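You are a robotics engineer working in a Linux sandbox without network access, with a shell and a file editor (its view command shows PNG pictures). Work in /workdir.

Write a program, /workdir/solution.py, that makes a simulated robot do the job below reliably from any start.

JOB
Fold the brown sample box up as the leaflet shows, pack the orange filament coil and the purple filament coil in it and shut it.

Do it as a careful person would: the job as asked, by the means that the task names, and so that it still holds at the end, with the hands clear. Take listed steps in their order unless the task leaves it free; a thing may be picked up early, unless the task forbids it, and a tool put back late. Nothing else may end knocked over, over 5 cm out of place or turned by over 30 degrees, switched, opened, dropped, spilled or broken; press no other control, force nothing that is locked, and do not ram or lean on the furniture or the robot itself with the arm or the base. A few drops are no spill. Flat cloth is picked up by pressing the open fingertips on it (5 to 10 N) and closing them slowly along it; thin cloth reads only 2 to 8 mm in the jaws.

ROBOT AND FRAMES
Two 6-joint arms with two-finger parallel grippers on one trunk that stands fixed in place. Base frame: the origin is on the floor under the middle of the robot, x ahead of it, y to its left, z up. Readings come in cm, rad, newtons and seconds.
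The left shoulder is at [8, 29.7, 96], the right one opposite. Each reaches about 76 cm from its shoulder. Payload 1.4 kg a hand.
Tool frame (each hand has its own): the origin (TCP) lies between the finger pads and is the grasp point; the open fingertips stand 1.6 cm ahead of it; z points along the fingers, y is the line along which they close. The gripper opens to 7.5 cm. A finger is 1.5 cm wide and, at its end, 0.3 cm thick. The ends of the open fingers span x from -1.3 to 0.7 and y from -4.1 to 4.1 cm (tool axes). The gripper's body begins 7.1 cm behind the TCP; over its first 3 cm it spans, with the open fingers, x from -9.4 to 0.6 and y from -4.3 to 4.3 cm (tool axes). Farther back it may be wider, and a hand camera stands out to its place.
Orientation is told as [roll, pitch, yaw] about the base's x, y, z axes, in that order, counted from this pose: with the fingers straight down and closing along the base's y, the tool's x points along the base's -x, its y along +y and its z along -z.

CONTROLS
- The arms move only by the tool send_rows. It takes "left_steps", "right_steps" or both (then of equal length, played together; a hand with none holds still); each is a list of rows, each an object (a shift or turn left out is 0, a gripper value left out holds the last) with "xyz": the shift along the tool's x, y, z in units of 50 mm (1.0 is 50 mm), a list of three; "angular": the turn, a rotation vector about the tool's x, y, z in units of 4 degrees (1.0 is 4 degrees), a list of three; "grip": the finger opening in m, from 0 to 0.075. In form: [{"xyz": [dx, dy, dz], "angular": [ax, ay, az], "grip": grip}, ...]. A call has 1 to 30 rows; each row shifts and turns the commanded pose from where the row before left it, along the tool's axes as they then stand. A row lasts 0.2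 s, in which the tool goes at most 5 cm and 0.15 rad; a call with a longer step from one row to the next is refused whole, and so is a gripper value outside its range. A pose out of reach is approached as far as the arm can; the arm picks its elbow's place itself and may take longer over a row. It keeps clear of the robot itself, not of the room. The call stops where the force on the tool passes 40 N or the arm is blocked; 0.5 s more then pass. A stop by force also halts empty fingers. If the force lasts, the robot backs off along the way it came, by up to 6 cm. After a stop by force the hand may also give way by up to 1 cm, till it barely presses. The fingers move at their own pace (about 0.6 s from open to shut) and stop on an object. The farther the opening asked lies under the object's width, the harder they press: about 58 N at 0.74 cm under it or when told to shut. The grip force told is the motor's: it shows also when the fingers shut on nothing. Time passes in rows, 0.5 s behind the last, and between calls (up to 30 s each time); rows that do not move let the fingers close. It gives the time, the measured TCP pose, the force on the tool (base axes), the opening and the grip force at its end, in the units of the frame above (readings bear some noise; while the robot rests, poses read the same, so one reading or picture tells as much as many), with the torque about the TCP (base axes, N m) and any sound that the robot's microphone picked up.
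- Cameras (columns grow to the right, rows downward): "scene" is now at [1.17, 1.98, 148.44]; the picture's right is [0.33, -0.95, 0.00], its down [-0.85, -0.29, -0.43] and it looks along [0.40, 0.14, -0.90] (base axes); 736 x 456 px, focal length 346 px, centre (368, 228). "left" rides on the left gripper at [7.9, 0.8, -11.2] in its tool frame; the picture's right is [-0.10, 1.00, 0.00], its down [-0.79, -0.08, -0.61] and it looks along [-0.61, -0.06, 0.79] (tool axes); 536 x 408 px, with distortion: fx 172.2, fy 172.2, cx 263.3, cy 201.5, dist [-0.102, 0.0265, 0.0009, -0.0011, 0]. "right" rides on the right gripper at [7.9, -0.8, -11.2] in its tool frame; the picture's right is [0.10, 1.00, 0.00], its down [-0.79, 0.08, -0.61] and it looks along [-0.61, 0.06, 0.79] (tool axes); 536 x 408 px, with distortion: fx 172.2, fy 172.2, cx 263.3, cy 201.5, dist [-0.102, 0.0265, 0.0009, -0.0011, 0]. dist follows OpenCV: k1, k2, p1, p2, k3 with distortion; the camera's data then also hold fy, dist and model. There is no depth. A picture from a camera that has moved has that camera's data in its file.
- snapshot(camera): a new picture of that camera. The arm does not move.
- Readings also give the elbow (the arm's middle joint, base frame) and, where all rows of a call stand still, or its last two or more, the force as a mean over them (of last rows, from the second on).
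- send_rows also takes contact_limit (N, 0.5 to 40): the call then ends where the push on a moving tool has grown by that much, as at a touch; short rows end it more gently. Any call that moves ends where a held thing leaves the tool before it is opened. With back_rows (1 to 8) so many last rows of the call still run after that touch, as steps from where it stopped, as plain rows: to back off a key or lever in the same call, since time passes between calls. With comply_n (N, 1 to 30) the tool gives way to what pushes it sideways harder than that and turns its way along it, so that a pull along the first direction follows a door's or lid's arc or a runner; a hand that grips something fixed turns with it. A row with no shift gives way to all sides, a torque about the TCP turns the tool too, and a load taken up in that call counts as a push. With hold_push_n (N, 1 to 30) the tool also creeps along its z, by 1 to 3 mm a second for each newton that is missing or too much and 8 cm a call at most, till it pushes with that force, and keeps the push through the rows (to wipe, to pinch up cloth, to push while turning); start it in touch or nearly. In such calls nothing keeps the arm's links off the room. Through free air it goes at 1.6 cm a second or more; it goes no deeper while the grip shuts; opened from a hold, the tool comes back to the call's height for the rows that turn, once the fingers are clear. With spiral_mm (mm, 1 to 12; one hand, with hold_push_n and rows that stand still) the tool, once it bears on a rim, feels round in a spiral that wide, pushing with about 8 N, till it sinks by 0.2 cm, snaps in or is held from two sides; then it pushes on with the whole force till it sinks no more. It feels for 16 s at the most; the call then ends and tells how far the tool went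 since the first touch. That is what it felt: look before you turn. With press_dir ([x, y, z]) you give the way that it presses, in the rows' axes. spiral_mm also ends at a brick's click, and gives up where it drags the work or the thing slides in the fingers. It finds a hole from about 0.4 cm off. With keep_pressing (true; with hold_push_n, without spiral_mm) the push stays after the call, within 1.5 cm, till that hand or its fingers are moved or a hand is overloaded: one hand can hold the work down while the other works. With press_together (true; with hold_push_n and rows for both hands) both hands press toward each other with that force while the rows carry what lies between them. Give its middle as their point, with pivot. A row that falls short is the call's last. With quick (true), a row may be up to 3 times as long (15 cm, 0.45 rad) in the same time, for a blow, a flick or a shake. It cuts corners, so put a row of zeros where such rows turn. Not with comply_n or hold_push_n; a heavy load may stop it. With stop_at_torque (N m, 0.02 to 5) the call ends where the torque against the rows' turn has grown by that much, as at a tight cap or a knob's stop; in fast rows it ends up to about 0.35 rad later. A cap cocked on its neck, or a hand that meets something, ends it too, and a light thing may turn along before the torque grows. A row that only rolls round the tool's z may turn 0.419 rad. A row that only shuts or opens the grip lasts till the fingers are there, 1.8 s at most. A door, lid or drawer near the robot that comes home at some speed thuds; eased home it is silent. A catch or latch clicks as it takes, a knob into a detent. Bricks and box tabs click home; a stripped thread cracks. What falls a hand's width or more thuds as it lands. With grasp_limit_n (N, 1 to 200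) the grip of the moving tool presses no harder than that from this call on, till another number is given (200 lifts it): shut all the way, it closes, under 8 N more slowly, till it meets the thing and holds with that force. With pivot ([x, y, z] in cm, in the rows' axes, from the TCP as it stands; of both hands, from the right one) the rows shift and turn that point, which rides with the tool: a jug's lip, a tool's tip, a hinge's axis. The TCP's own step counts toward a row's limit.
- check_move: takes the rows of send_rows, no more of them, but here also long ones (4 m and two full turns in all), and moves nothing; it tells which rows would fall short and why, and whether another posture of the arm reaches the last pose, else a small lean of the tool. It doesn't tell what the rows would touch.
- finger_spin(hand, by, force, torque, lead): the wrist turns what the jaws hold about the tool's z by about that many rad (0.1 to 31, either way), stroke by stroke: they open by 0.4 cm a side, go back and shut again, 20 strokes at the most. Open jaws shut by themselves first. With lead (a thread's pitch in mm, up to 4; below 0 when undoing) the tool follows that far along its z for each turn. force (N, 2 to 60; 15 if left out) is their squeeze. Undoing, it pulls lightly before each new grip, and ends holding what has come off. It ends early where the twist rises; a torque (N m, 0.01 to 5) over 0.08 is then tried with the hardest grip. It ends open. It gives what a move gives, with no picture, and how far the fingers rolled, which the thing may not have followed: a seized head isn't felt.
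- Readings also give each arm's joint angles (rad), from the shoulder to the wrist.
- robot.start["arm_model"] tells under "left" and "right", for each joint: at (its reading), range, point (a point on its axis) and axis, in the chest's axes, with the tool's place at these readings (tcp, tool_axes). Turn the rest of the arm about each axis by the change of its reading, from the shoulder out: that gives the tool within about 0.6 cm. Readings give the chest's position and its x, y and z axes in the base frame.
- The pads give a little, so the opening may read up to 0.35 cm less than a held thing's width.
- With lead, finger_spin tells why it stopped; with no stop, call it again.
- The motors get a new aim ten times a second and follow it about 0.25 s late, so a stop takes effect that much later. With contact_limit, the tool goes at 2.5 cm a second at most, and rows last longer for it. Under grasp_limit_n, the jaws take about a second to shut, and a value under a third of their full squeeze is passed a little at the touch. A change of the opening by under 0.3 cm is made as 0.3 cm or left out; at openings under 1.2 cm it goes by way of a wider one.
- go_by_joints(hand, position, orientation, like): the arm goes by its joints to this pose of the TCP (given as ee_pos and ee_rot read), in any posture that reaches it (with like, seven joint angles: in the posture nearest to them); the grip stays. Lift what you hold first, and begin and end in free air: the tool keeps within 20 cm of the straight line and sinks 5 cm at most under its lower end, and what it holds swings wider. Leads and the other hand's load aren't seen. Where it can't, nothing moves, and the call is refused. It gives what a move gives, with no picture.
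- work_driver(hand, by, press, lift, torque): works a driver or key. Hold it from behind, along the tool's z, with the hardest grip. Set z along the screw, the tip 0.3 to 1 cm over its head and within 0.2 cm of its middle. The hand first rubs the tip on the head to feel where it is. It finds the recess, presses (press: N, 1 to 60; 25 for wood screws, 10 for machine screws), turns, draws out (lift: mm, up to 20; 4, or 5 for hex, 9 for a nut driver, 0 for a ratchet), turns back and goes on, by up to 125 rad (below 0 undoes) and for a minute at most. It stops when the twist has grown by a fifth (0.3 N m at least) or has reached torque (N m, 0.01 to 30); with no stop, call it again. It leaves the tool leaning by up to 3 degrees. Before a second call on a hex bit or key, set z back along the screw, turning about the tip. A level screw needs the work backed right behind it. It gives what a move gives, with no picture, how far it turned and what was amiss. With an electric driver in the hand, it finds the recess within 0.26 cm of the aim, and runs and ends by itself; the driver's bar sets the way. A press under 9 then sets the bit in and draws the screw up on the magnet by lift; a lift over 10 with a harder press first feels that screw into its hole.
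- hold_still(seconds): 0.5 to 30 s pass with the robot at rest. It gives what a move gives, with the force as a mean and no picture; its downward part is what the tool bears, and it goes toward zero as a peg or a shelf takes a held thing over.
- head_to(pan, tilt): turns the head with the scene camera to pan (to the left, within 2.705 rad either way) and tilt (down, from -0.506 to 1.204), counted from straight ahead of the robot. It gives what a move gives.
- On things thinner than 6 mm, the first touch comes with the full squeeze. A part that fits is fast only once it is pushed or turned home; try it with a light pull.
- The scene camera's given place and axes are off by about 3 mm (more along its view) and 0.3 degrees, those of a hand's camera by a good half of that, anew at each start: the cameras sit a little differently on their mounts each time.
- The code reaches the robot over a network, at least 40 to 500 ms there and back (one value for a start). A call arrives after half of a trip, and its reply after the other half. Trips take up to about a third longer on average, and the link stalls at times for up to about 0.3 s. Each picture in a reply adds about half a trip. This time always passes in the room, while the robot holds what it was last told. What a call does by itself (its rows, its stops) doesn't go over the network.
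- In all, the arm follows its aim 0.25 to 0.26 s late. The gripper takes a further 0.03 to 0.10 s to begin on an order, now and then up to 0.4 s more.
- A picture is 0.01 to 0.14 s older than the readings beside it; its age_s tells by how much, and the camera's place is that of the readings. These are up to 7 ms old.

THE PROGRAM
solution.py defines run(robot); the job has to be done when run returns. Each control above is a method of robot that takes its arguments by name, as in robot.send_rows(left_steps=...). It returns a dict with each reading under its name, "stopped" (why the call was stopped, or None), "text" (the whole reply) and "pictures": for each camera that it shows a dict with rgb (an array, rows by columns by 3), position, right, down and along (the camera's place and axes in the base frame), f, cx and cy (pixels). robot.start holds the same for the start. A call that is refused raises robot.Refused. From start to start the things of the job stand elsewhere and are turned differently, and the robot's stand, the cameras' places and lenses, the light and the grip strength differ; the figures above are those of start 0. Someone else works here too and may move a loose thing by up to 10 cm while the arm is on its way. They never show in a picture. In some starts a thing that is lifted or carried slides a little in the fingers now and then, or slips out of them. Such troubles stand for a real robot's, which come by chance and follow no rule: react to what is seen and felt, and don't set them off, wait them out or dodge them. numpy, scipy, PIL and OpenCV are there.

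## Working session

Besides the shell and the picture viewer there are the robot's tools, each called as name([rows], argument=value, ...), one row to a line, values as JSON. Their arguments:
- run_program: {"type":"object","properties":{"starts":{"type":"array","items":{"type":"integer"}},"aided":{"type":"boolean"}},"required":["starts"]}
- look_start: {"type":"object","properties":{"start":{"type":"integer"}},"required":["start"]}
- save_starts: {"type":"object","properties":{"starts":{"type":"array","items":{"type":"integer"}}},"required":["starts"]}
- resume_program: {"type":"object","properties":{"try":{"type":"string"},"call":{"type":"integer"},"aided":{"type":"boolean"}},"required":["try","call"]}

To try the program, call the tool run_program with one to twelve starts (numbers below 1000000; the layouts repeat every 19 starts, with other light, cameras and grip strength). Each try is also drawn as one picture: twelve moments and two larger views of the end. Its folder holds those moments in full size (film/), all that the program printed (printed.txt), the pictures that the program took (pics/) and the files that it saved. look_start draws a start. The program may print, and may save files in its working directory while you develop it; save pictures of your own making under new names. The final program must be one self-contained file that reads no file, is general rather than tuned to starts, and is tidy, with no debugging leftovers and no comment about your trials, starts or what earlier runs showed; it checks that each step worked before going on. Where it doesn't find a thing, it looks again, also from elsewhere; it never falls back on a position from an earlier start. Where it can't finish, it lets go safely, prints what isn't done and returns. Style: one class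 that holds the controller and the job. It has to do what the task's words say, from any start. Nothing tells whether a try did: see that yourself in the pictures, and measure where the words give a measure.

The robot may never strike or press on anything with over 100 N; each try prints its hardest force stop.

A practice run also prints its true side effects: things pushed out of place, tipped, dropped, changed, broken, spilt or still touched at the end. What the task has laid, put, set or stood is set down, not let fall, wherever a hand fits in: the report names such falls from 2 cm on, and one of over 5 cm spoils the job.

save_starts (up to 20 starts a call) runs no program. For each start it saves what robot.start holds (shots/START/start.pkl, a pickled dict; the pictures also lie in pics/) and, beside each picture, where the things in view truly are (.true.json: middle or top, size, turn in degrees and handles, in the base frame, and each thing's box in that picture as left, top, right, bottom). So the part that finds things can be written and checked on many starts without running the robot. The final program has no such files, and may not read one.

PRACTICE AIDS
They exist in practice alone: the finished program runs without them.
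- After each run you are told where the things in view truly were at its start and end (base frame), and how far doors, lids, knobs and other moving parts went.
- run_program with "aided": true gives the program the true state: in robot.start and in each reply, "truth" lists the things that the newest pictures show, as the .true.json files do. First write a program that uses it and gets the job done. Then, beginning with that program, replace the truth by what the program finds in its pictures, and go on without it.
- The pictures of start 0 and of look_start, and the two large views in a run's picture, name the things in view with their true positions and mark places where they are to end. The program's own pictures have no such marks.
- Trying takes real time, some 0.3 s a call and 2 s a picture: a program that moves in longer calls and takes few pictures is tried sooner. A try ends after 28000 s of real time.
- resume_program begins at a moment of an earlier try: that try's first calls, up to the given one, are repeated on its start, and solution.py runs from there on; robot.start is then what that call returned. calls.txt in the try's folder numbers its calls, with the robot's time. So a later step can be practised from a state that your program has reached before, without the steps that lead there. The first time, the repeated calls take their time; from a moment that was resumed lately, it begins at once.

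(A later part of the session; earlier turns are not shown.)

```bash
cd /workdir && cat src/c_job.py
```

```text
    def look(self, camera="left"):
        return self.see(camera)

    # ---- raising a panel from the table ----

    def jaws(self, name, inner, roll, gap, grip=None, press=0.0, step=None, even=False):
        """The jaws across a crease: the inner fingertip so far out and up from it, the outer one raised by roll."""
        crease = CREASES[name]
        outward = np.append(polar(1, crease.bearing), 0)
        aside = -np.sign(lean(crease.yaw)[:, 1] @ outward) * gap / 2
        point = self.at(np.append(crease.place, inner[1]) + inner[0] * outward, lean(crease.yaw, crease.bearing, roll),
                        gap if grip is None else grip, aside, (0, 0, -press), step)
        return point._replace(aside=0.0) if even else point

    def most_roll(self, name, inner, gap):
        joints = self.aim["left"]
        for roll in range(15, CREASES[name].roll + 1, 5):
            joints, miss = self.solve("left", *self.jaws(name, inner, roll + 2, gap)[:2], joints)
            if miss > 0.3:
                return max(roll - 5, 15)
        return roll

    def review(self, name, angle, spread, shift=0.4):
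        """Look at a panel that has just been let go."""
        if self.unsure["left"]:
            self.anchor("left")
        self.expect(name, angle, spread)
        self.loosen(shift, 2 * shift)
        self.look()

    def pry(self, name, press):
        """Pinch the panel between its crease and its edge and roll the hand, so that it stays up a little."""
        out, up = polar(CREASES[name].width, self.fold(name))
        gap, most = min(out + 1.9, 7.5), min(self.most_roll(name, (0, CARD), out), 45)
        inner, level = out + 0.55 - gap, -2.3
        landed = self.jaws(name, (inner, CARD), level, gap, press=11, even=True)
        self.move(left=[self.jaws(name, (inner, 1.4 + up), level, gap), self.jaws(name, (inner, CARD), level, gap, step=0.5),
                        landed] + [landed._replace(grip=grip, step=99) for grip in steps(gap, out - 0.2, 0.45)])
        self.tips('pinched')
        with suppress(Halted):
            self.move(left=[self.jaws(name, (-0.3, CARD), roll, out + 0.1, out - (0.5 if roll < 24 else 0.8),
                                      min(press, 11 + 2 * (roll + 3)), 99)
                            for roll in np.r_[level + 1, steps(level + 1, 16, 3.2), steps(16, most, 5)]])
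        self.tips('rolled')
        outward = yawed(self.state[2] + CREASES[name].bearing)[:, 0]
        roll = np.degrees(np.arcsin(self.aimed("left")[1][:, 2] @ outward))
        self.move(left=[self.jaws(name, (-0.3, 0.6), roll, 7.5), self.jaws(name, (-0.5, 4), 0.7 * roll, 7.5),
                        self.jaws(name, (-1, 5.5), -2, 7.5)])
        self.review(name, self.fold(name) + 10, 8)

    def clamp(self, name):
        """Shut the jaws on the raised panel's edge, which stands it upright; gives the radius of the fingertips."""
        width, start = CREASES[name].width, self.fold(name)
        out, up = polar(width, start)
        depth = min(up - 0.1, 2.4)
        path = [self.jaws(name, (out - 6, up + 1.5), 0, 7.5), self.jaws(name, (out - 6, up - depth + 0.3), 0, 7.5, step=1)]
        for angle in np.arange(start, 89, 8):
            edge, gap = polar(width, angle), depth / np.tan(np.radians(angle)) + CARD
            gap = min(gap, out + CARD)
            path.append(self.jaws(name, (edge[0] + 0.15 - gap, edge[1] - depth + 0.15), 0, gap, press=3, step=99))
        path.append(self.jaws(name, (-0.15, width - depth + 0.15), 0, CARD, 0, 3))
        self.move(left=path)
        self.tips('clamped')
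        return width - depth

    def clamped(self, name, radius, angle, grip=0.0):
        return self.jaws(name, polar(radius, angle) + polar(CARD / 2, angle + 90) + [0, CARD / 2], angle - 90, CARD, grip, 3, 99)

    def bend(self, name, radius, angle):
        """Lay the clamped panel over as far as the wrist can follow, and let it go where it comes to rest."""
        angle = min(angle, 90 + self.most_roll(name, polar(radius, 135), CARD))
        self.move(left=[self.clamped(name, radius, a) for a in steps(90, angle, 5)])
        self.tips('clamp rolled')
        self.now = self.robot.hold_still(seconds=2)
        rest = 0.6 * angle - 5
        out, up = polar(CREASES[name].width, rest)
        self.move(left=[self.clamped(name, radius, a) for a in steps(angle, min(rest + 10, 90), 7)]
                  + [self.jaws(name, (out - 5, up - 1.5), 0, 7.5, step=1), self.jaws(name, (out - 5, up + 1.5), 0, 7.5)])
        self.review(name, rest, 10, 0.7)

    def press_over(self, name, angle, seconds=2, press=22):
        """With one fingertip holding the box down behind the crease, lay the panel over with the other."""
        width, start = CREASES[name].width, self.fold(name)
        out, up = polar(width, start)
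        behind = min(6.7 - out, width + 0.8)
        roll = min(self.most_roll(name, (-behind, CARD), 4), 35)
        radius = min(behind * np.sin(np.radians(roll)), width - 1.2)

        def pressing(angle):
            span = polar(radius, angle) + polar(CARD / 2, angle - 90) + [behind, -0.3]
            return self.jaws(name, (-behind, 0.45), np.degrees(np.arctan2(span[1], span[0])), np.hypot(*span),
                             press=press, step=99, even=True)

        path = [self.jaws(name, (-behind, up + 1.5), 2, 7.5), self.jaws(name, (-behind, CARD), 2, 7.5, step=1.2),
                self.jaws(name, (-behind, CARD), 2, 7.5, press=press)]
        shut = behind * np.cos(np.radians(roll)) + CARD
        path += [self.jaws(name, (-behind, CARD + 0.15 * part), 2 + part * (roll - 2), 7.5 + part ** 2 * (shut - 7.5),
                           press=press, step=99) for part in steps(0, 1, 0.11)]
        self.move(left=path)
        self.tips(f'anchored behind {behind:.1f} roll {roll} radius {radius:.1f}')
        self.move(left=[pressing(a) for a in steps(90 + roll, angle, 5)])
        self.tips('pressed')
        self.now = self.robot.hold_still(seconds=seconds)
        rest = 0.6 * angle - 4
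        out, up = polar(width, rest)
        self.move(left=[self.jaws(name, (-behind, CARD), 15, 7.5, press=15, step=1),
                        self.jaws(name, (-behind, CARD), 2, 7.5, step=1), self.jaws(name, (-behind, up + 1.5), 2, 7.5)])
        self.review(name, rest - 4, 10, 0.7)

    def carry(self, hand, place):
        """Slide the box, which that hand holds, to this x, y and yaw."""
        tip, rotation = self.local(self.aimed(hand)[0]), yawed(-self.state[2]) @ self.aimed(hand)[1]
        self.state[BOX] = place
        self.move(1.5, **{hand: [self.at(tip + rotation[:, 2] * TIP, rotation)]})
        self.loosen(0.5, 1.5)

    def raise_panel(self, name, rest, place=None):
        self.swing(left=self.jaws(name, (-1, 9), -2, 7.5))
        self.move(left=[self.jaws(name, (-1, 4), -2, 7.5)])
        self.look()
        presses = 0
        for attempt in range(10):
            if self.fold(name) > rest - 4 or presses == 2:
                break
            try:
                if self.fold(name) < 22:
                    self.pry(name, 17)
                elif self.fold(name) < 48:
                    radius = self.clamp(name)
                    if place is not None:
                        self.carry("left", place)
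                    self.bend(name, radius, min(130, (rest + 5) / 0.6))
                else:
                    self.press_over(name, min((rest + 4) / 0.6 + 10, 178))
                    presses += 1
            except Halted:
                self.back_off("left", 7.5)
                self.review(name, self.fold(name) + 10, 12, 0.8)
        self.move(left=[self.jaws(name, (-3, 9), 0, 7.5)])

    # ---- the ears ----

    def on_ear(self, ear, angle, height, grip, press=0.0, step=None):
        """The jaws across an ear that stands at this angle, the fingertips so far up its side wall."""
        _, side, end = ear
        rotation, shift = panel_frames({("side", side): self.fold(("side", side)) + 5, ear: angle})[ear]
        x, z = np.array([0, side * end, 0]), np.array([-side, 0, 0])
        tip = rotation @ [side * (7.65 + height), end * (7.82 + (3.4 if side < 0 else 4.4)), 0] + shift
        tool = np.array([x, np.cross(z, x), z]).T @ about([0, 1, 0], -20 * (side > 0))
        return self.at(tip, rotation @ tool, grip, 0.0, (0, 0, -press), step)

    def fold_ear(self, hand, ear, angle, press):
        start, height = self.fold(ear), 3.9
        self.swing(**{hand: self.on_ear(ear, start, 9, 3.5)})
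        self.see(hand)
        self.move(**{hand: [self.on_ear(ear, start, 6.5, 3.5), self.on_ear(ear, start, height, 3.5, step=1),
                            self.on_ear(ear, start, height, 0.3), self.on_ear(ear, start, height, 0, 4)]})
        self.move(**{hand: [self.on_ear(ear, a, height, 0, np.interp(a, [0, 70], [4, press]), 99)
                            for a in steps(start, angle, 6)]})
        self.now = self.robot.hold_still(seconds=2)
        rest = 0.6 * angle - 5
        self.move(**{hand: [self.on_ear(ear, a, height, 0, press, 99) for a in steps(angle, rest, 7)]
                     + [self.on_ear(ear, rest, height, 3), self.on_ear(ear, rest, 9, 3)]})
        self.expect(ear, rest - 5, 8)
        self.expect(("side", ear[1]), self.fold(("side", ear[1])), 3)
        self.loosen(0.7, 3)
        self.see(hand)

    def shift_box(self, place):
        """Take the box by the top of a side wall and slide it to this x, y and yaw."""
        name = ("side", 1 if self.state[0] + place[0] < 72 else -1)
        out, up = polar(5.8, self.fold(name))

        def across(out, up, grip, step=None):
            return self.at((name[1] * (7.65 + out), 1.5, up), lean(-90), grip, step=step)

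        self.swing(left=across(out, 9, 4))
        self.see("left")
        self.move(left=[across(out, 6.5, 4), across(out - 0.3, 4.2, 4, 1.2), across(0.2, 4.2, 0.3), across(0, 4.2, 0)])
        self.carry("left", place)
        self.move(left=[across(0.3, 4.2, 3.5), across(0.8, 9, 4)])
        self.loosen(0.5, 1.5)
        self.see("left")

    # ---- the front wall ----

    def on_floor(self, hand, back, height, grip=None, press=0.0, step=None):
        """The shut fingertips over the box's floor, leaning away from the other hand."""
        side = 1 if hand == "left" else -1
        return self.at((1, side * (2.5 + back), height), lean(0, -90 * side, 28) @ about([0, 1, 0], -15), grip, 0.0,
                       (0, 0, -press), step)

    def hold_floor(self, hand):
        self.swing(**{hand: self.on_floor(hand, 1.5, 10, 0)})
        self.see(hand)
        self.move(**{hand: [self.on_floor(hand, 0, 2), self.on_floor(hand, 0, CARD, step=0.7),
                            self.on_floor(hand, 0, CARD, press=20)]})

    def leave_floor(self, hand):
        self.move(**{hand: [self.on_floor(hand, 0, CARD), self.on_floor(hand, 1.5, 10)]})

    def crease_top(self):
        """The left hand holds the front wall flat while the right one pushes the inner wall over close to its foot,
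        which bends the wall's top rather than the inner wall."""
        def holding(back, height, press=0.0, step=None):
            return self.at((-3, -12 + back, height), lean(0, -90, 38), 0, 0.0, (0, 0, -press), step)

        def pushing(radius, angle, force=0.0, step=None):
            out, up = polar(radius, angle)
            return self.at((-3, -13.96 - out, CARD / 2 + up), lean(0, 90, 55), 0, 0.0, (0, *polar(force, 70 - angle)), step)

        self.swing(left=holding(5, 10), right=pushing(12, 30))
        self.see("left")
        self.see("right")
        self.move(left=[holding(1, 2), holding(0, CARD, step=0.5), holding(0, CARD, 22)])
        self.move(right=[pushing(9, 6, step=1.5), pushing(5, 11, step=1), pushing(self.RADIUS + 0.2, 23, 3, 0.5)])
        for angle in (35, 50, 65, 80, 95, 110):
            self.move(right=[pushing(self.RADIUS + angle / 300, angle, self.FORCE, 0.3)])
        self.now = self.robot.hold_still(seconds=2)
        self.move(right=[pushing(3, 70, step=0.6), pushing(5, 35, step=1), pushing(10, 25)])
        self.move(left=[holding(0, CARD), holding(5, 10)])
        self.expect("top", 46, 4)
        self.expect("inner", 26, 8)
        self.loosen(0.4, 1.5)
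        self.see("right")

    def on_inner(self, front, roll, radius, grip, lift=0.0, step=None):
        """The jaws across the inner wall, which stands on the front wall's end and leans by roll towards the lid."""
        out, up = polar(5.81, front) + polar(0.68, front + 45) + polar(radius, 90 + roll)
        return self.at((-1, -8.15 - out, CARD / 2 + up), lean(0, -90, roll) @ about([0, 1, 0], -12), grip,
                       0.0, (0, 0, lift), step)

    def lift_front(self):
        """Lift the front wall by the inner wall, so that it stays up a little."""
        start = self.fold("top") + self.fold("inner") - 90
        self.move(right=[self.on_inner(0, start, 7.5, 4.5), self.on_inner(0, start, 3.6, 4.5, step=1.2),
                         self.on_inner(0, start, 3.6, 0.3), self.on_inner(0, start, 3.6, 0)])
        self.tips('clamped','right')
        self.move(right=[self.on_inner(a, np.interp(a, [0, 30, 56], [start, 5, 16]), 3.6, 0, 3, 99) for a in steps(0, 56, 4)])
        self.now = self.robot.hold_still(seconds=1.5)
        self.move(right=[self.on_inner(a, np.interp(a, [28, 56], [3, 16]), 3.6, 0, 0, 99) for a in steps(56, 28, 6)]
                  + [self.on_inner(27, 3, 3.6, 4.5), self.on_inner(27, 3, 8, 4.5)])

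    def straddle(self, outer, span, grip=None, push=(0, 0), step=None):
        """One fingertip outside the front wall at (v, w), the other so far from it towards the lid and up."""
        gap = np.hypot(*span)
        point = self.at((0, *outer), lean(0, 90, np.degrees(np.arctan2(span[1], span[0]))),
                        gap if grip is None else grip, -gap / 2, (0, *push), step)
        return point._replace(aside=0.0)

    def folding(self, angle, radius, push):
        """The outer fingertip holds the front wall upright; the other has laid the inner wall over by this angle."""
        top = np.interp(angle, [70, 135], [45, 85])
        tip = [-8.15, 5.96] + polar(0.68, 90 - top) + polar(radius, 90 - angle) + polar(CARD / 2, 180 - angle)
        outer = np.array([-8.45, min(tip[1], 4.6)])
        return self.straddle(outer, tip - outer, None, push, 0.5)

    def lock_front(self):
        self.swing(right=self.straddle((-20, 9), polar(0.3, 55)))
        self.move(right=[self.straddle((-17, 1.3), polar(0.3, 55))])
        for outer, gap, push in (((-12.6, 1.5), 0.3, 1), ((-11.8, 3), 2, 2), ((-10.3, 4), 4, 2), ((-8.9, 4.6), 5.5, 2)):
            self.move(right=[self.straddle(outer, polar(gap, 55), None, (push, 0), 0.8)])
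        for angle, push in ((75, (2, -1)), (100, (2, -3)), (115, (2, -5)), (130, (2, -7)), (145, (2, -8)), (160, (2, -8)), (178, (2, -8))):
            with suppress(Halted):
                self.move(right=[self.folding(angle, 4.2, push)])
        with suppress(Halted):
            self.move(right=[self.straddle((-8.35, 1.9), (1, 0), 0, (0, -8))])
        self.now = self.robot.hold_still(seconds=1)
        self.p(self.now['right_finger_gap'], self.now['right_grip_force'], self.truth_text())
        self.move(right=[self.straddle((-9.0, 2.3), (3, 0))])
        self.move(right=[self.straddle((-9.0, 9), (3, 0))])

    # ---- the back wall and the lid ----

    def on_flap(self, back, roll, radius, grip, step=None):
        """The jaws across the flap while the back wall and the lid stand at this angle."""
        out, up = polar(21.14, back) + polar(radius, 90 + roll)
        return self.at((0, 8.15 + out, CARD / 2 + up), lean(0, 90, roll) @ about([0, 1, 0], -15), grip, step=step)

    def behind_lid(self, radius, angle, roll, step=None):
        out, up = polar(radius, angle)
        return self.at((0, 8.15 + out, CARD / 2 + up), lean(0, -90, roll) @ about([0, 1, 0], -15), 0, step=step)

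    def raise_back(self):
        start = self.fold("flap") - 90
        self.swing(left=self.on_flap(0, start, 9, 4.5))
        self.see("left")
        self.hold_floor("right")
        start = self.fold("flap") - 90
        self.move(left=[self.on_flap(0, start, 6.5, 4.5), self.on_flap(0, start, 3, 4.5, 1.2), self.on_flap(0, start, 3, 0.3),
                        self.on_flap(0, start, 3, 0)])
        self.move(left=[self.on_flap(a, min(start + a, start + 0.75 * a + 3), 3, 0, 99) for a in steps(0, 55, 3)])
        self.now = self.robot.hold_still(seconds=1)
        self.move(left=[self.on_flap(a, start + 0.75 * a + 3, 3, 0, 99) for a in steps(55, 27, 4)]
                  + [self.on_flap(26, start + 24, 3, 4.5), self.on_flap(26, start + 24, 8, 4.5), self.on_flap(35, 0, 12, 4.5)])
        self.expect("back", 26, 5)
        self.expect("lid", 0, 2)
        self.expect("flap", self.fold("flap"), 5)
        self.see("left")
        back = self.fold("back")
        self.move(left=[self.behind_lid(29, back + 8, 20), self.behind_lid(26, back - 9, 50), self.behind_lid(19, back - 8, 50)])
        self.move(left=[self.behind_lid(np.interp(a, [25, 60], [19, 16]), a, 50, 99) for a in steps(back - 8, 98, 4)])
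        self.now = self.robot.hold_still(seconds=2)
        self.move(left=[self.behind_lid(16, 60, 50), self.behind_lid(22, 35, 50), self.behind_lid(28, 35, 40)])
        self.leave_floor("right")
        self.expect("back", 48, 6)
        self.expect("lid", 3, 5)
        self.see("right")

    def closing(self, angle, push, radius=4.5):
        """One fingertip holds the back wall upright; the other has laid the lid over by this angle."""
        span = [-0.3, 1.37] + polar(radius, 90 + angle) + polar(CARD / 2, angle)
        gap = np.hypot(*span)
        return self.at((0, 8.45, 4.6), lean(0, -90, np.degrees(np.arctan2(span[1], -span[0]))), gap, gap / 2, (0, *push),
                       0.5)._replace(aside=0.0)

    def close_lid(self):
        block = lean(0, 90, 35)
        self.swing(right=self.at((0, -13, 9), block, 0))
        self.see("right")
        self.move(right=[self.at((0, -10.5, 3.5), block), self.at((0, -8.7, 3.5), block, step=0.7)])
        behind = lean(0, -90, 62)
        self.move(left=[self.at((0, 24, 5), behind, 0), self.at((0, 15, 2.6), behind), self.at((0, 12, 3), behind)])
        for outer, gap, push in (((10.3, 4), 3, 3), ((8.9, 4.6), 5.5, 3)):
            self.move(left=[self.at((0, *outer), behind, gap, gap / 2, (0, -push, 0), 0.8)])
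        for angle, push in ((15, (-4, -1)), (30, (-4, -2)), (45, (-4, -4)), (60, (-4, -6)), (75, (-4, -8)), (90, (-4, -12))):
            self.move(left=[self.closing(angle, push)])
        self.move(right=[self.at((0, -11, 5), block), self.at((0, -11, 9), block), self.at((0, -5.5, 9), block)])
        self.move(right=[self.at((0, -5.5, 6.1), block, step=0.6)])
        self.move(right=[self.at((0, -5.5, 6.1), block, push=(0, 0, -15))])
        self.now = self.robot.hold_still(seconds=5)
        self.move(left=[self.closing(80, (0, 0))._replace(grip=7.5), self.at((0, 12, 13), lean(0, -90, 25))])
        self.move(right=[self.at((0, -5.5, 6.1), block), self.at((0, -5.5, 8), block, step=0.5)])
        self.move(right=[self.at((0, -14, 14), block)])
```

```bash
cd /workdir && cat src/dev.py exp.py build.sh tr.py ld.py feas.py
```

```text
# ================= development harness =================
import pickle, time, sys, os, traceback
np.set_printoptions(precision=2, suppress=True, linewidth=220)
TN={'front wall':'front','wall top':'top','inner wall':'inner','back wall':'back','lid':'lid','lid flap':'flap','left side':('side',-1),'right side':('side',1),'left lid wing':('wing',-1),'right lid wing':('wing',1),'left back ear':('ear',-1,1),'right back ear':('ear',1,1),'left front ear':('ear',-1,-1),'right front ear':('ear',1,-1)}
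def short(n):
    if isinstance(n,str): return n
    return {'side':'S','wing':'W','ear':'E'}[n[0]]+'nf'[n[1]>0]+('FB'[n[2]>0] if len(n)>2 else '')
def vec(v,n=1): return '('+','.join('0' if abs(x)<.5*10.**-n else f'{x:.{n}f}' for x in v)+')'
def true_box(truth):
    now={t['name']:t for t in truth}
    if 'brown sample box' not in now: return None
    b=now['brown sample box']; c=np.array(b['centre']); num=0
    for nm,p in(('lid',None),('front wall',(0,-8.15)),('back wall',(0,8.15)),('left side',(-7.65,0)),('right side',(7.65,0))):
        t=now.get('brown sample box '+nm)
        if t and p: d=np.array(t['pivot'])-c; num+=complex(d[0],d[1])*complex(p[0],-p[1])
    yaw=np.degrees(np.angle(num)) if abs(num)>100 else b['yaw']
    return np.array([c[0],c[1],yaw]),b['tilt'],c[2]
RESUME=None
START=int((re.findall(r'start(\d+)',os.getcwd()) or [0])[-1])
class Spy:
    def __init__(s,robot,dev): s._r=robot; s._d=dev; s.start=robot.start; s.Refused=robot.Refused
    def __getattr__(s,name):
        def call(**kw):
            d=s._d
            if name=='snapshot': d.mark()
            r=getattr(s._r,name)(**kw); d.got(name,kw,r); return r
        return call
class Dev(BoxPacker):
    verbose=True; use_truth=False
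    def __init__(s,robot):
        s.log=[]; s.T={}; s.tb=None; s.n=0; s.out=open('trace.txt','w',buffering=1); s.fits=[]; s.seen_now=set()
        spy=Spy(robot,s)
        if RESUME:
            log=pickle.load(open(f'/workdir/runs/{RESUME[0]}/log.pkl','rb')); spy.start={**log[0]['reply'],**robot.start}; spy.start['chest position']=log[0]['reply']['chest position']
        BoxPacker.__init__(s,spy); s.got('start',{},spy.start); s.n=0
        if RESUME: s.restore(log,RESUME[1]); s.p('RESUMED',RESUME,'ee diff',[vec(np.subtract(robot.start[h+'_ee_pos'],s.now[h+'_ee_pos']),2) for h in HANDS if h+'_ee_pos' in robot.start]); s.got('start',{},robot.start)
    def mark(s): pass
    def got(s,name,kw,r):
        if name not in('snapshot','check_move','start'): s.n+=1
        elif name=='snapshot': s.n+=1
        s.log.append(dict(call=name,n=s.n,kw=kw,reply=r,state=s.state.copy(),cov=s.cov.copy(),aim=dict(s.aim),sent=dict(s.sent),lead=dict(s.lead),grip=dict(s.grip),push=dict(s.push),bias=dict(s.bias),extra={k:pickle.loads(pickle.dumps(getattr(s,k))) for k in getattr(s,'KEEP',()) if hasattr(s,k)}))
        if 'truth' in r:
            s.seen_now=set()
            for t in r['truth']:
                k=TN.get(t['name'][17:],t['name']); s.T[k]=t; s.seen_now.add(k)
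            s.tb=true_box(r['truth']) or s.tb
        for l in r.get('text','').split('\n'):
            if l and not l.startswith(('left_','right_','left joints','right joints','clock','chest','head','taken','stops so far')): s.p('   TEXT',l.replace('out of reach, approached as far as the arm can','OOR').replace('the commanded pose is now the measured one','CMD=MEAS')[:260])
    def p(s,*a): print(*a,file=s.out)
    def truth_text(s):
        if s.tb is None: return ''
        return ' '.join(f"{short(k)}={s.T[k]['now']:.0f}{'' if k in s.seen_now else '?'}" for k in NAMES if k in s.T and abs(s.T[k]['now'])>2.5)+f" | box{vec(s.tb[0])}"+(f" tilt{s.tb[1]}" if s.tb[1] else '')
    def play(s,plans,**kw):
        miss=max(r.miss for rows in plans.values() for r in rows)
        try: BoxPacker.play(s,plans,**kw); ok=None
        except Halted as e: ok=e
        t=f"#{s.n} t={s.now['clock']:.0f} "
        for h in plans:
            p,R=s.aimed(h); F=np.array(s.now[h+'_contact_force'])@yawed(s.state[2]); a=plans[h][-1].aside; q=s.local(p+R@[0,a,TIP])
            t+=f"{h[0].upper()}{vec(q)} d{vec(s.tip(h,a)-q)} F{vec(F,0)} g{s.now[h+'_finger_gap']:.1f} "
        s.p(t+(f'MISS {miss:.1f} ' if miss>.3 else '')+s.truth_text())
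        if ok: raise ok
    def track(s,name,cam,*a,**k):
        t0=time.process_time(); before=s.state.copy(); s.fit=None; sh=BoxPacker.track(s,name,cam,*a,**k)
        s.p(f"#{s.n} see {name} share {sh:.2f} ({time.process_time()-t0:.1f}s) est",' '.join(f"{short(k)}={a:.0f}" for k,a in zip(NAMES,s.state[FOLDS]) if abs(a)>1.5),vec(s.state[:3]),'TRUE',s.truth_text())
        if s.fit is not None: cv2.imwrite(f'fit_{s.n:03d}_{name}.jpg',draw_fit(s.fit),[1,92])
        return sh
    def take_truth(s,folds=True):
        s.state[BOX]=s.tb[0]; s.cov[BOX,:]=0; s.cov[:,BOX]=0; s.cov[BOX,BOX]=np.diag([.05,.05,.3])**2
        for k in NAMES:
            if folds and k in s.seen_now: s.expect(k,s.T[k]['now'],.5)
    def look(s,*a,**k):
        r=BoxPacker.look(s,*a,**k)
        if s.use_truth: s.take_truth()
        return r
    def tips(s,tag,hand='left'):
        g=s.now[hand+'_finger_gap']; sh=0; s.p('     ',tag,vec(s.tip(hand,-g/2)-sh),vec(s.tip(hand,g/2)-sh),'grip',s.now[hand+'_grip_force'],'T',vec(np.array(s.now[hand+'_wrist_torque'])@yawed(s.state[2]),2))
    def probe(s,tag,hand='left'):
        """true tool pose by one picture, estimate untouched"""
        keep=s.state.copy(),s.cov.copy(); s.loosen(.5,1); s.cov[ERRORS[hand],:]=0; s.cov[:,ERRORS[hand]]=0
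        cam=s.picture(hand); model=s.corrected(hand,cam,np.r_[s.state,np.zeros(6)])[0]; p,R=s.pose(hand)
        sh=BoxPacker.track(s,hand,cam,8); c=s.fit[0]; D=c.axes@model.axes.T; R2=D@R; p2=c.position+D@(p-model.position)
        st=s.state; s.state=s.fit[1][:SIZE]; g=s.now[hand+'_finger_gap']
        tips=[s.local(p2+R2@[0,a*g/2,TIP]) for a in(-1,1)]; Y=yawed(s.state[2])
        s.state,s.cov=keep
        s.p(f"      probe {tag} sh {sh:.2f} rot-model{vec(np.degrees(rotvec(D))@Y)} rot-aim{vec(np.degrees(rotvec(R2@s.aimed(hand)[1].T))@Y)} tips{vec(tips[0],2)}{vec(tips[1],2)} grip {s.now[hand+'_grip_force']} T{vec(np.array(s.now[hand+'_wrist_torque'])@Y,2)}")
    def restore(s,log,n):
        i=max(i for i,e in enumerate(log) if e['n']==n); e=log[min(i+1,len(log)-1)]
        s.arms=log[0]['arms']; s.state,s.cov=e['state'],e['cov']; e=log[i]; s.aim,s.sent,s.lead,s.grip,s.push,s.bias=e['aim'],e['sent'],e['lead'],e['grip'],e['push'],e['bias']
        for k,v in e['extra'].items(): setattr(s,k,v)
        for e in log[:i+1]:
            if 'clock' in e['reply']: s.now=e['reply']
            for t in e['reply'].get('truth',[]): s.T[TN.get(t['name'][17:],t['name'])]=t
        s.unsure={h:False for h in HANDS}; s.n=n; s.log=[dict(e,reply={**e['reply'],'pictures':{}}) for e in log[:i+1]]; s.tb=true_box(list(s.T.values()))
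    def save(s):
        s.log[0]['arms']=s.arms; pickle.dump(s.log,open('log.pkl','wb'))
def draw_fit(fit,sc=1.5):
    cam,state,e,off,w=fit
    im=cv2.resize(cam.rgb[...,::-1],None,fx=sc,fy=sc,interpolation=cv2.INTER_CUBIC)
    for p,n,o,k in zip(e.pixel,e.normal,off,w):
        cv2.circle(im,tuple(((p+.5)*sc).astype(int).tolist()),1,(0,255,0) if k>.4 else (0,0,255),-1)
    return im
def run(robot):
    d=Dev(robot)
    try: experiment(d)
    except Exception: d.p(traceback.format_exc()); print('EXCEPTION')
    finally: d.save()
def calib(d):
    for k in range(2):
        d.swing(left=d.at((-3,12+3*k,10-4*k),lean(-10-40*k,-30,15+20*k),0)); d.see('left')
def experiment(d):
    flap,wing,d.RADIUS,d.FORCE={16:(100,90,2.3,9),35:(100,90,1.8,11),54:(82,90,2.3,12)}[START]
    d.take_truth(); d.swing(right=d.at((-8,-45,22),lean(0),0)); calib(d)
    d.raise_panel(('side',-1),86,(38,16,0))
    d.raise_panel(('side',1),86)
    d.raise_panel('inner',25)
    d.swing(left=d.at((0,10,14),lean(0),0))
    for k in range(2):
        d.swing(right=d.at((-3,-20-3*k,12-3*k),lean(30+30*k,60,10+15*k),7.5)); d.see('right')
    d.crease_top()
    d.swing(right=d.at((-8,-40,16),lean(0),0))
    for ear in (('ear',1,1),('ear',-1,1),('ear',-1,-1)): d.fold_ear('left',ear,148,9)
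    d.shift_box((38,9,0))
    d.swing(left=d.at((0,16,14),lean(0),0))
    d.fold_ear('right',('ear',1,-1),148,9)
    d.swing(right=d.on_inner(0,-20,10,4.5)); d.see('right')
    d.hold_floor('left'); d.lift_front()
    d.expect('front',27,6); d.expect('inner',d.fold('inner'),5); d.see('right')
    d.lock_front(); d.leave_floor('left')
    if d.T['front']['now']<85: return
    for k in ('front','top','inner',('side',1),('side',-1),('ear',1,-1),('ear',-1,-1)): d.expect(k,89,2)
    d.see('right'); d.swing(right=d.at((0,-20,14),lean(0),0))
    d.raise_panel('flap',flap)
    d.raise_panel(('wing',-1),wing)
    d.raise_panel(('wing',1),wing)
    d.shift_box((38,9,0))
    d.raise_back()
    d.close_lid()
    d.now=d.robot.hold_still(seconds=3); d.see('scene')
#!/bin/sh
cd /workdir; cat src/a_head.py src/b_ctrl.py src/c_job.py src/dev.py exp.py > solution.py; python3 -m py_compile solution.py
import sys,re,glob
# tr.py run from_call to_call [-s: keep see lines in full] ; prints only truth values that changed
run=sys.argv[1]; a=int(sys.argv[2]) if len(sys.argv)>2 else 0; b=int(sys.argv[3]) if len(sys.argv)>3 else 9999
flags=sys.argv[4] if len(sys.argv)>4 else ''
d=[p for p in sorted(glob.glob(f'/workdir/runs/{run}*')) if p.endswith(run)] or sorted(glob.glob(f'/workdir/runs/{run}*'))
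last={}; box=None; n=0
for l in open(d[0]+'/trace.txt'):
    l=l.rstrip(); m=re.match(r'#(\d+)',l)
    if m: n=int(m[1])
    def vals(t): return {k:int(v) for k,v,q in re.findall(r'([A-Za-z]+)=(-?\d+)(\??)',t) if k!='t'}
    if '| box' in l:
        head,bx=l.split('| box'); 
        if 'TRUE' in head: head,tt=head.split('TRUE')
        else:
            mm=re.search(r' (?!t=)[A-Za-z]+=-?\d',head); tt=head[mm.start():] if mm else ''; head=head[:mm.start()] if mm else head
        tv=vals(tt); ch=' '.join(f'{k}={tv.get(k,0)}' for k in {**last,**tv} if abs(tv.get(k,0)-last.get(k,0))>2)
        for k in {**last,**tv}:
            if abs(tv.get(k,0)-last.get(k,0))>2: last[k]=tv.get(k,0)
        p=[float(x) for x in re.findall(r'-?[\d.]+',bx)[:3]]; bt=''
        if box is None or max(abs(p[0]-box[0]),abs(p[1]-box[1]),abs(p[2]-box[2])/4)>.35 or 'tilt' in bx: box=p; bt=' box'+bx
        if ' see ' in head:
            ev=vals(head); e=[float(x) for x in re.findall(r'-?[\d.]+',head[head.rindex('('):])]
            sh=re.search(r'see (\w+) share ([\d.]+)',head)
            bad=' '.join(f'{k}:{ev.get(k,0)}/{tv.get(k,0)}' for k in {**ev,**tv} if abs(ev.get(k,0)-tv.get(k,0))>4)
            l=f'#{n} see {sh[1][0]} {sh[2]} err({e[0]-p[0]:.1f},{e[1]-p[1]:.1f},{e[2]-p[2]:.1f}) {bad} {ch}{bt}'
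            if 's' in flags and not bad: continue
        else: l=re.sub(r' t=\d+','',head).rstrip()+' '+ch+bt
    elif l.startswith('      ') and 't' in flags: continue
    if a<=n<=b: print(l.strip()[:200])
exec(''.join(open('/workdir/src/'+f).read() for f in sorted(__import__('os').listdir('/workdir/src')) if f.endswith('.py')))
import glob
def load(run):
    if not os.path.isdir(f'/workdir/runs/{run}'): run=os.path.basename(sorted(glob.glob(f'/workdir/runs/{run}*'))[0])
    return pickle.load(open(f'/workdir/runs/{run}/log.pkl','rb'))
exec(open('/workdir/ld.py').read())
class Fake:
    Refused=Exception
    def __init__(s,n=18): s.start=pickle.load(open(f'/workdir/shots/{n}/start.pkl','rb'))
def mk(n=18):
    b=BoxPacker(Fake(n)); return b
def miss(b,h,wp,j=None):
    j=np.array([0,.6,1.2,1.0,1.57,0]) if j is None else j
    return b.solve(h,wp.position,wp.rotation,j)
if __name__=='__main__':
    b=mk(); print(b.arms['left'].limits.T, b.aim)
    for h in HANDS:
      for yaw in (-90,90):
        print(h,yaw,'max tilt toward -x with tips at w=3; rows y, cols x=26..50')
        for y in (-10,0,10,20,30,45):
            row=[]
            for x in range(26,52,4):
                b.state[:3]=x,y,0; best=-9; j=b.aim[h]
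                for t in range(0,80,5):
                    j,m=miss(b,h,b.at((0,0,3),lean(yaw,180,t)),j)
                    if m<.3: best=t
                row.append(best)
            print(y,row)
```

```bash
cd /workdir && python3 tr.py 026_start16 40 110 st; echo ======; python3 tr.py 026_start35 0 75 st; echo =====; python3 tr.py 026_start54 40 90 st
```

```text
#40 L(7.3,2.6,0.6) d(0,0,0) F(0,0,0) g4.6 Sf=10 box(36.3,17.2,0)
#41 L(6.7,3.0,5.5) d(-0.2,0,-0.5) F(-6,1,1) g7.5
#44 L(10.1,3.0,0.2) d(0.1,-0.4,0) F(3,-1,16) g5.6
#45 L(7.3,3.0,0.3) d(-1.2,-0.2,-0.7) F(0,0,24) g5.1 Sf=59
#46 L(6.7,3.0,5.5) d(0.5,0,0) F(-6,2,1) g7.5 Sf=26
#48 L(7.5,3.0,3.6) d(0.5,-0.1,-0.2) F(7,0,3) g0.2 Sf=91
#49 L(5.3,3.0,2.7) d(-0.7,-0.1,-0.4) F(-2,2,9) g0.2 Sf=129 box(35.4,17.2,0.4)
#51 L(4.3,3.0,7.0) d(-0.3,0.1,-0.2) F(0,1,-2) g7.5 Sf=72 box(36.5,16.7,0.2)
#53 L(2.8,3.0,0.4) d(-0.9,0.4,-0.6) F(7,4,18) g4.1 Sf=115 box(35.8,16.8,-0.2)
#54 L(4.0,3.0,0.9) d(-0.1,0.3,-0.5) F(1,1,19) g2.5 Sf=137 EfF=-4 EfB=-4
#56 L(2.9,3.0,7.3) d(0.1,0.3,0) F(-1,1,-2) g7.5 Sf=79 EfF=0 EfB=0
#58 L(2.1,3.0,0.4) d(-1.0,0.2,-0.5) F(5,3,21) g4.7 Sf=121
#59 L(3.5,3.0,0.9) d(0.3,0,-0.3) F(2,1,18) g2.8 Sf=140 EfF=-10 EfB=-10 box(35.3,16.7,-0.9)
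#61 L(2.2,3.0,7.3) d(-0.1,0.2,-0.1) F(-1,-1,-2) g7.5 Sf=82 EfF=0 EfB=0
#63 L(4.7,3.0,9.0) d(-0.3,0.1,-0.1) F(-6,2,0) g7.5
#64 L(-2.0,-17.3,8.9) d(-0.3,0.5,0.1) F(-5,6,0) g7.5
#65 L(-2.0,-13.6,4.0) d(-0.4,0.4,-0.3) F(1,0,1) g7.5
#67 L(-2.0,-17.0,0.1) d(0.4,-0.5,0.2) F(0,-1,16) g5.6
#68 L(-2.0,-14.2,0.3) d(0,0.3,-0.2) F(0,-4,21) g5.1 top=3 inner=44
#69 L(-2.0,-13.6,5.5) d(-0.2,-0.2,-0.1) F(-4,5,0) g7.5 top=0 inner=17
#71 L(-2.0,-16.9,0.2) d(0.1,-0.1,0.1) F(2,0,16) g5.4 top=5 inner=28
#72 L(-2.0,-14.2,0.3) d(-0.2,0.8,-0.4) F(-2,-2,21) g4.6 top=13 inner=73
#73 L(-2.0,-13.6,5.5) d(-0.3,-0.2,0.1) F(-4,5,0) g7.5 top=0 inner=34
#75 L(-2.0,-11.5,9.0) d(-0.3,0.5,-0.1) F(3,-4,1) g7.5
#76 L(0,10.0,14.0) d(-0.6,0.2,-0.3) F(6,-1,0) g0.0
#78 R(-3.1,-20.1,12.0) d(-0.1,0.1,-0.3) F(5,4,-1) g7.5
#80 R(-3.2,-23.2,8.9) d(-0.1,0,0) F(3,4,0) g7.5
#82 L(-3.1,-6.9,9.9) d(-0.1,0.5,-0.4) F(1,1,3) g0.0 R(-2.9,-24.4,6.0) d(0.1,-0.1,-0.4) F(1,0,2) g0.0
#85 L(-3.0,-12.0,0.3) d(-0.7,0.6,-0.3) F(-1,0,25) g0.0  box(35.1,16.2,-0.4)
#86 R(-3.0,-16.3,1.1) d(0.2,0.3,1.0) F(-3,-5,3) g0.0 top=8 inner=58
#87 R(-3.0,-15.9,1.5) d(0.4,1.3,1.9) F(-1,-4,-7) g0.0 top=14 inner=84
#88 R(-3.0,-15.5,2.0) d(0.6,2.2,3.1) F(-1,-3,-4) g0.0 top=11 inner=99
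#89 R(-3.0,-15.0,2.4) d(0.6,2.1,2.5) F(0,-2,-4) g0.0 inner=104
#90 R(-3.0,-14.4,2.7) d(0.6,1.9,2.0) F(-1,-3,1) g0.0 inner=110
#91 R(-3.0,-13.7,2.8) d(0.4,1.3,0.9) F(-3,-4,5) g0.0 top=8 inner=120
#92 R(-3.0,-13.0,2.7) d(0.4,0.7,0) F(-3,-3,6) g0.0 inner=132
#94 R(-3.0,-23.0,4.4) d(-0.2,-0.1,-0.4) F(4,1,-4) g0.0 top=0 inner=74
#95 L(-3.0,-7.0,10.0) d(0.1,0.1,-0.1) F(0,-1,-2) g0.0
#96 see r 0.74 err(-0.6,-0.1,-0.7) top:44/0 inner:23/74
#97 R(-7.8,-39.8,16.0) d(-0.2,0.2,0) F(-1,1,-3) g0.0
#98 L(8.5,12.2,9.1) d(-0.6,-0.2,-0.2) F(-6,-1,0) g3.5
#99 see l 0.70 err(-0.4,0.0,-0.7) top:44/0 inner:23/74
#100 L(7.9,12.2,4.0) d(0.2,0.1,-0.4) F(2,-1,6) g0.2 Sf=87
#101 L(5.6,4.1,4.2) d(-0.2,-0.2,-0.4) F(-4,2,8) g0.2 EfB=145 box(35.4,15.9,1.1)
#103 L(3.9,8.3,9.4) d(-0.2,0.1,-0.1) F(0,-1,-2) g3.0 Sf=82 EfB=82
#104 see l 0.76 err(-0.5,0.0,0.1) top:44/0 inner:24/74
#105 L(-8.1,11.2,9.1) d(-0.6,-0.2,-0.1) F(4,0,0) g3.5
#106 see l 0.60 err(-0.5,0.0,0.1) top:44/0 inner:24/74
#107 L(-7.9,11.2,4.0) d(-0.2,0.1,-0.4) F(0,-1,4) g0.2 Sn=85
#108 L(-6.1,4.9,4.2) d(0,-0.3,-0.3) F(4,-3,7) g0.2 EnB=145 box(34.9,15.6,-0.7)
#110 L(-4.9,8.2,9.4) d(-0.1,0.1,0.2) F(-1,-1,-3) g3.0 Sn=82 EnB=78
======
#2 R(-8.0,-45.0,22.0) d(-0.4,0.2,0) F(-7,3,-4) g0.0  box(38.9,18.0,14.8)
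#4 L(-3.2,12.1,10.0) d(-0.1,0,0) F(4,-1,0) g0.0
#6 L(-3.2,15.1,5.9) d(-0.1,-0.1,0.1) F(4,-3,-1) g0.0
#8 L(-10.2,2.6,8.8) d(-0.4,0.4,-0.1) F(-2,4,0) g7.5
#9 L(-6.6,3.0,4.0) d(-0.4,0.4,-0.2) F(0,0,2) g7.5
#11 L(-10.2,3.0,0.2) d(-0.5,-0.2,-0.1) F(0,0,18) g5.8
TEXT stopped in row 11 (left hand): the held thing left the tool; CMD=MEAS
#12 L(-7.5,2.8,0.3) d(0,0,0) F(0,1,0) g4.7 Sn=12 box(39.3,18.0,14.9)
#13 L(-6.7,3.0,5.5) d(-0.1,0,-0.5) F(3,-2,-1) g7.5
#16 L(-10.1,3.0,0.2) d(-0.4,-0.1,-0.1) F(-1,0,18) g5.6
TEXT stopped in row 4 (left hand): the held thing left the tool; CMD=MEAS
#17 L(-7.7,2.8,0.4) d(0,0,0) F(1,-2,3) g5.1 Sn=23
#18 L(-6.7,3.0,5.5) d(-0.1,-0.3,-0.3) F(3,-2,0) g7.5 Sn=13
#20 see l 0.61 err(-0.1,-0.2,0.2) Sn:18/13
#21 L(-10.0,3.0,0.2) d(-0.4,-0.1,-0.1) F(-4,1,18) g5.4
TEXT stopped in row 2 (left hand): the held thing left the tool; CMD=MEAS
#22 L(-7.7,2.8,0.4) d(0,0,0) F(0,-3,4) g4.8 Sn=21
#23 L(-6.7,3.0,5.5) d(-0.1,0,0) F(1,0,-2) g7.5 Sn=13
#25 see l 0.66 err(-0.1,-0.1,0.0) Sn:18/13
#26 L(-10.0,3.0,0.2) d(-0.5,-0.1,-0.1) F(-2,-1,18) g5.4 Sn=16 box(39.7,18.4,15.0)
TEXT stopped in row 2 (left hand): the held thing left the tool; CMD=MEAS
#27 L(-7.7,2.9,0.4) d(0,0,0) F(-1,-1,4) g4.9 Sn=21
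#28 L(-6.7,3.0,5.5) d(-0.2,0.1,-0.1) F(2,-2,-1) g7.5 Sn=13
#30 see l 0.64 err(0.0,-0.2,0.0) Sn:18/13
#31 L(-10.0,3.0,0.2) d(-0.5,-0.1,-0.2) F(-2,-3,18) g5.5
TEXT stopped in row 2 (left hand): the force on the tool passed its limit at 40 N (the readings are from after the stop); CMD=MEAS
#32 L(-7.7,2.9,0.4) d(0,0,0) F(-2,-1,5) g4.8 Sn=18 box(40.1,18.5,15.0)
#33 L(-6.7,3.0,5.5) d(-0.2,0.1,-0.2) F(-2,0,-2) g7.5 Sn=14
#35 see l 0.63 err(0.0,-0.1,0.3) Sn:20/14
#36 L(-10.0,3.0,0.2) d(-0.5,-0.1,-0.2) F(-2,0,18) g5.4
TEXT stopped in row 2 (left hand): the held thing left the tool; CMD=MEAS
#37 L(-7.7,2.9,0.4) d(0,0,0) F(-1,0,4) g4.8 Sn=21 box(40.6,18.6,15.4)
#38 L(-6.7,3.0,5.5) d(-0.4,0.4,-0.2) F(1,0,-3) g7.5 Sn=14
#40 see l 0.61 err(-0.1,-0.3,-0.2) Sn:19/14
#41 L(-10.0,3.0,0.2) d(-0.5,-0.1,-0.2) F(-2,0,18) g5.4
TEXT stopped in row 4 (left hand): the held thing left the tool; CMD=MEAS
#42 L(-7.7,2.8,0.4) d(0,0,0) F(0,-2,4) g4.8 Sn=27
#43 L(-6.7,3.0,5.5) d(0.1,-0.1,-0.3) F(4,-3,-2) g7.5 Sn=13
#45 see l 0.59 err(-0.1,-0.2,0.2) Sn:20/13
#46 L(-10.0,3.0,0.2) d(-0.5,-0.2,-0.2) F(-2,1,17) g5.4  box(41.0,18.8,15.6)
TEXT stopped in row 2 (left hand): the held thing left the tool; CMD=MEAS
#47 L(-7.8,2.8,0.4) d(0,0,0) F(-1,0,4) g4.8 Sn=20
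#48 L(-6.7,3.0,5.5) d(-0.3,0.3,-0.2) F(0,0,-2) g7.5 Sn=14
#50 see l 0.60 err(-0.1,-0.2,0.2) Sn:20/14
#51 L(-10.0,3.0,0.2) d(-0.5,-0.1,-0.2) F(-1,-2,18) g5.4
TEXT stopped in row 2 (left hand): the held thing left the tool; CMD=MEAS
#52 L(-7.7,2.8,0.4) d(0,0,0) F(0,-1,4) g4.7 Sn=20 box(41.4,18.9,16.0)
#53 L(-6.7,3.0,5.5) d(-0.2,0.2,-0.1) F(0,1,-2) g7.5 Sn=14
#55 see l 0.60 err(-0.1,-0.2,0.3) Sn:19/14
#56 L(-10.0,3.0,0.2) d(-0.5,-0.1,-0.2) F(-2,-1,17) g5.4
TEXT stopped in row 2 (left hand): the held thing left the tool; CMD=MEAS
#57 L(-7.7,2.8,0.4) d(0,0,0) F(-1,-1,4) g4.8 Sn=21
#58 L(-6.7,3.0,5.5) d(-0.2,0.3,-0.1) F(2,1,-3) g7.5 Sn=13
#60 see l 0.60 err(0.0,-0.3,0.1) Sn:20/13
#61 L(-4.6,3.0,9.0) d(0.2,-0.2,0.2) F(-1,-1,-2) g7.5
#62 L(10.4,3.0,8.9) d(-0.4,0.3,0.1) F(-8,4,0) g7.5
#63 L(6.7,3.0,4.0) d(-0.2,0.2,-0.3) F(-1,0,2) g7.5
#65 L(10.2,3.0,0.1) d(0.1,-0.3,-0.3) F(3,-4,15) g5.7
TEXT stopped in row 12 (left hand): the held thing left the tool; CMD=MEAS
#66 L(6.9,2.7,0.3) d(0,0,0) F(-1,1,3) g4.8 Sf=38
#67 L(6.7,3.0,5.5) d(-0.3,0,-0.4) F(-6,4,1) g7.5 Sf=13
#70 L(10.1,3.0,0.1) d(0,-0.3,-0.3) F(-1,2,14) g5.5
TEXT stopped in row 3 (left hand): the held thing left the tool; CMD=MEAS
#71 L(7.4,2.8,0.4) d(0,0,0) F(-4,2,1) g5.0 Sf=22
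#72 L(6.7,3.0,5.5) d(-0.3,0,-0.1) F(-5,2,1) g7.5 Sf=15
#75 L(10.0,3.0,0.2) d(0.2,-0.5,-0.2) F(4,-2,15) g5.4
TEXT stopped in row 2 (left hand): the held thing left the tool; CMD=MEAS
=====
#40 L(7.3,3.0,0.3) d(-1.0,-0.3,-0.6) F(0,-1,23) g5.1 Sf=48
TEXT stopped in row 2 (left hand): the force on the tool passed its limit at 40 N (the readings are from after the stop); CMD=MEAS
#41 L(6.6,2.7,-0.2) d(0,0,0) F(1,0,3) g5.8 Sf=19
#42 L(9.2,2.7,10.9) d(-0.4,0.2,-0.7) F(-1,1,-3) g7.5
#45 L(10.0,3.0,0.2) d(0.3,-0.4,0) F(-1,0,15) g5.5  box(36.9,16.4,-1.4)
TEXT stopped in row 10 (left hand): the force on the tool passed its limit at 40 N (the readings are from after the stop); CMD=MEAS
#46 L(6.7,2.6,0.6) d(0,0,0) F(-4,1,1) g4.8 Sf=44 box(36.1,16.5,-1.8)
#47 L(6.7,3.0,5.5) d(0.2,-0.1,-0.3) F(-7,1,1) g7.5 Sf=20
#50 L(9.9,3.0,0.2) d(0.1,-0.3,0) F(2,0,16) g5.4
#51 L(7.3,3.0,0.3) d(-1.3,0,-0.8) F(-2,0,25) g4.9 Sf=68
#52 L(6.7,3.0,5.5) d(0.4,-0.1,0) F(-6,2,0) g7.5 Sf=32
#54 L(7.5,3.0,3.5) d(0.2,-0.1,-0.1) F(7,-1,3) g0.3 Sf=88
#55 L(5.3,3.0,2.6) d(-0.6,0.1,-0.3) F(-2,1,8) g0.3 Sf=129 box(35.7,16.6,-1.8)
#57 L(4.3,3.0,7.0) d(-0.2,0.1,-0.2) F(0,1,-3) g7.5 Sf=72 box(36.8,16.2,-1.6)
#59 L(2.8,3.0,0.4) d(-1.1,-0.2,-0.6) F(6,1,19) g4.2 Sf=121
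#60 L(4.0,3.0,0.9) d(0.1,-0.2,-0.5) F(1,0,19) g2.5 Sf=137 EfF=-6 EfB=-6 box(36.3,16.2,-2.2)
#62 L(2.9,3.0,7.3) d(0.2,0.2,0.1) F(0,0,-2) g7.5 Sf=80 EfF=0 EfB=0
#64 L(2.0,3.0,0.4) d(-0.8,0.2,-0.5) F(7,3,18) g4.8 Sf=118
#65 L(3.4,3.0,0.9) d(0.3,0.1,-0.5) F(1,1,18) g2.9 Sf=139 EfF=-8 EfB=-8
#67 L(2.0,3.0,7.3) d(0.3,0.1,0.1) F(1,0,-2) g7.5 Sf=82 EfF=0 EfB=0
#69 L(4.7,3.0,9.0) d(0,-0.2,0) F(-5,0,0) g7.5
#70 L(-2.0,-17.3,8.9) d(-0.3,0.4,0.2) F(-5,6,-1) g7.5
#71 L(-2.0,-13.6,4.0) d(0,-0.1,-0.3) F(1,0,1) g7.5
#73 L(-2.0,-17.0,0.1) d(0.5,-0.6,0.1) F(1,-2,16) g5.6
#74 L(-2.0,-14.2,0.3) d(0.2,0.1,-0.4) F(0,-3,18) g4.7
#75 L(-2.0,-13.6,5.5) d(-0.1,-0.4,0.1) F(-5,6,2) g7.5
#76 see l 0.60 err(-0.3,-0.2,-0.2) inner:5/0
#77 L(-2.0,-17.0,0.1) d(0.3,-0.7,0.1) F(-1,0,15) g5.7
#78 L(-2.0,-14.2,0.3) d(0,0.1,-0.3) F(-1,-4,18) g4.8
#79 L(-2.0,-13.6,5.5) d(-0.1,-0.3,0.1) F(-5,6,1) g7.5
#80 see l 0.66 err(-0.3,-0.2,0.1) inner:6/0
#81 L(-2.0,-17.0,0.1) d(0.2,-0.6,0) F(0,-2,17) g5.5
#82 L(-2.0,-14.2,0.3) d(-0.1,0.2,0.1) F(-1,-3,21) g5.1 inner=45 box(36.2,16.6,-1.4)
#83 L(-2.0,-13.6,5.5) d(-0.1,-0.4,0.1) F(-6,5,-0) g7.5 inner=18
#85 L(-2.0,-16.9,0.2) d(0.3,-0.4,0) F(-2,1,15) g5.3 inner=25
#86 L(-2.0,-14.2,0.3) d(-0.2,0.4,-0.3) F(0,-1,20) g4.6 inner=73 top=7
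#87 L(-2.0,-13.6,5.5) d(-0.1,-0.4,0) F(-4,6,-1) g7.5 inner=35 top=0
#89 L(-2.0,-11.5,9.0) d(-0.2,0.3,0.1) F(4,-4,0) g7.5
#90 L(0,10.0,14.0) d(-0.7,0.1,0.1) F(5,-1,1) g0.0
```

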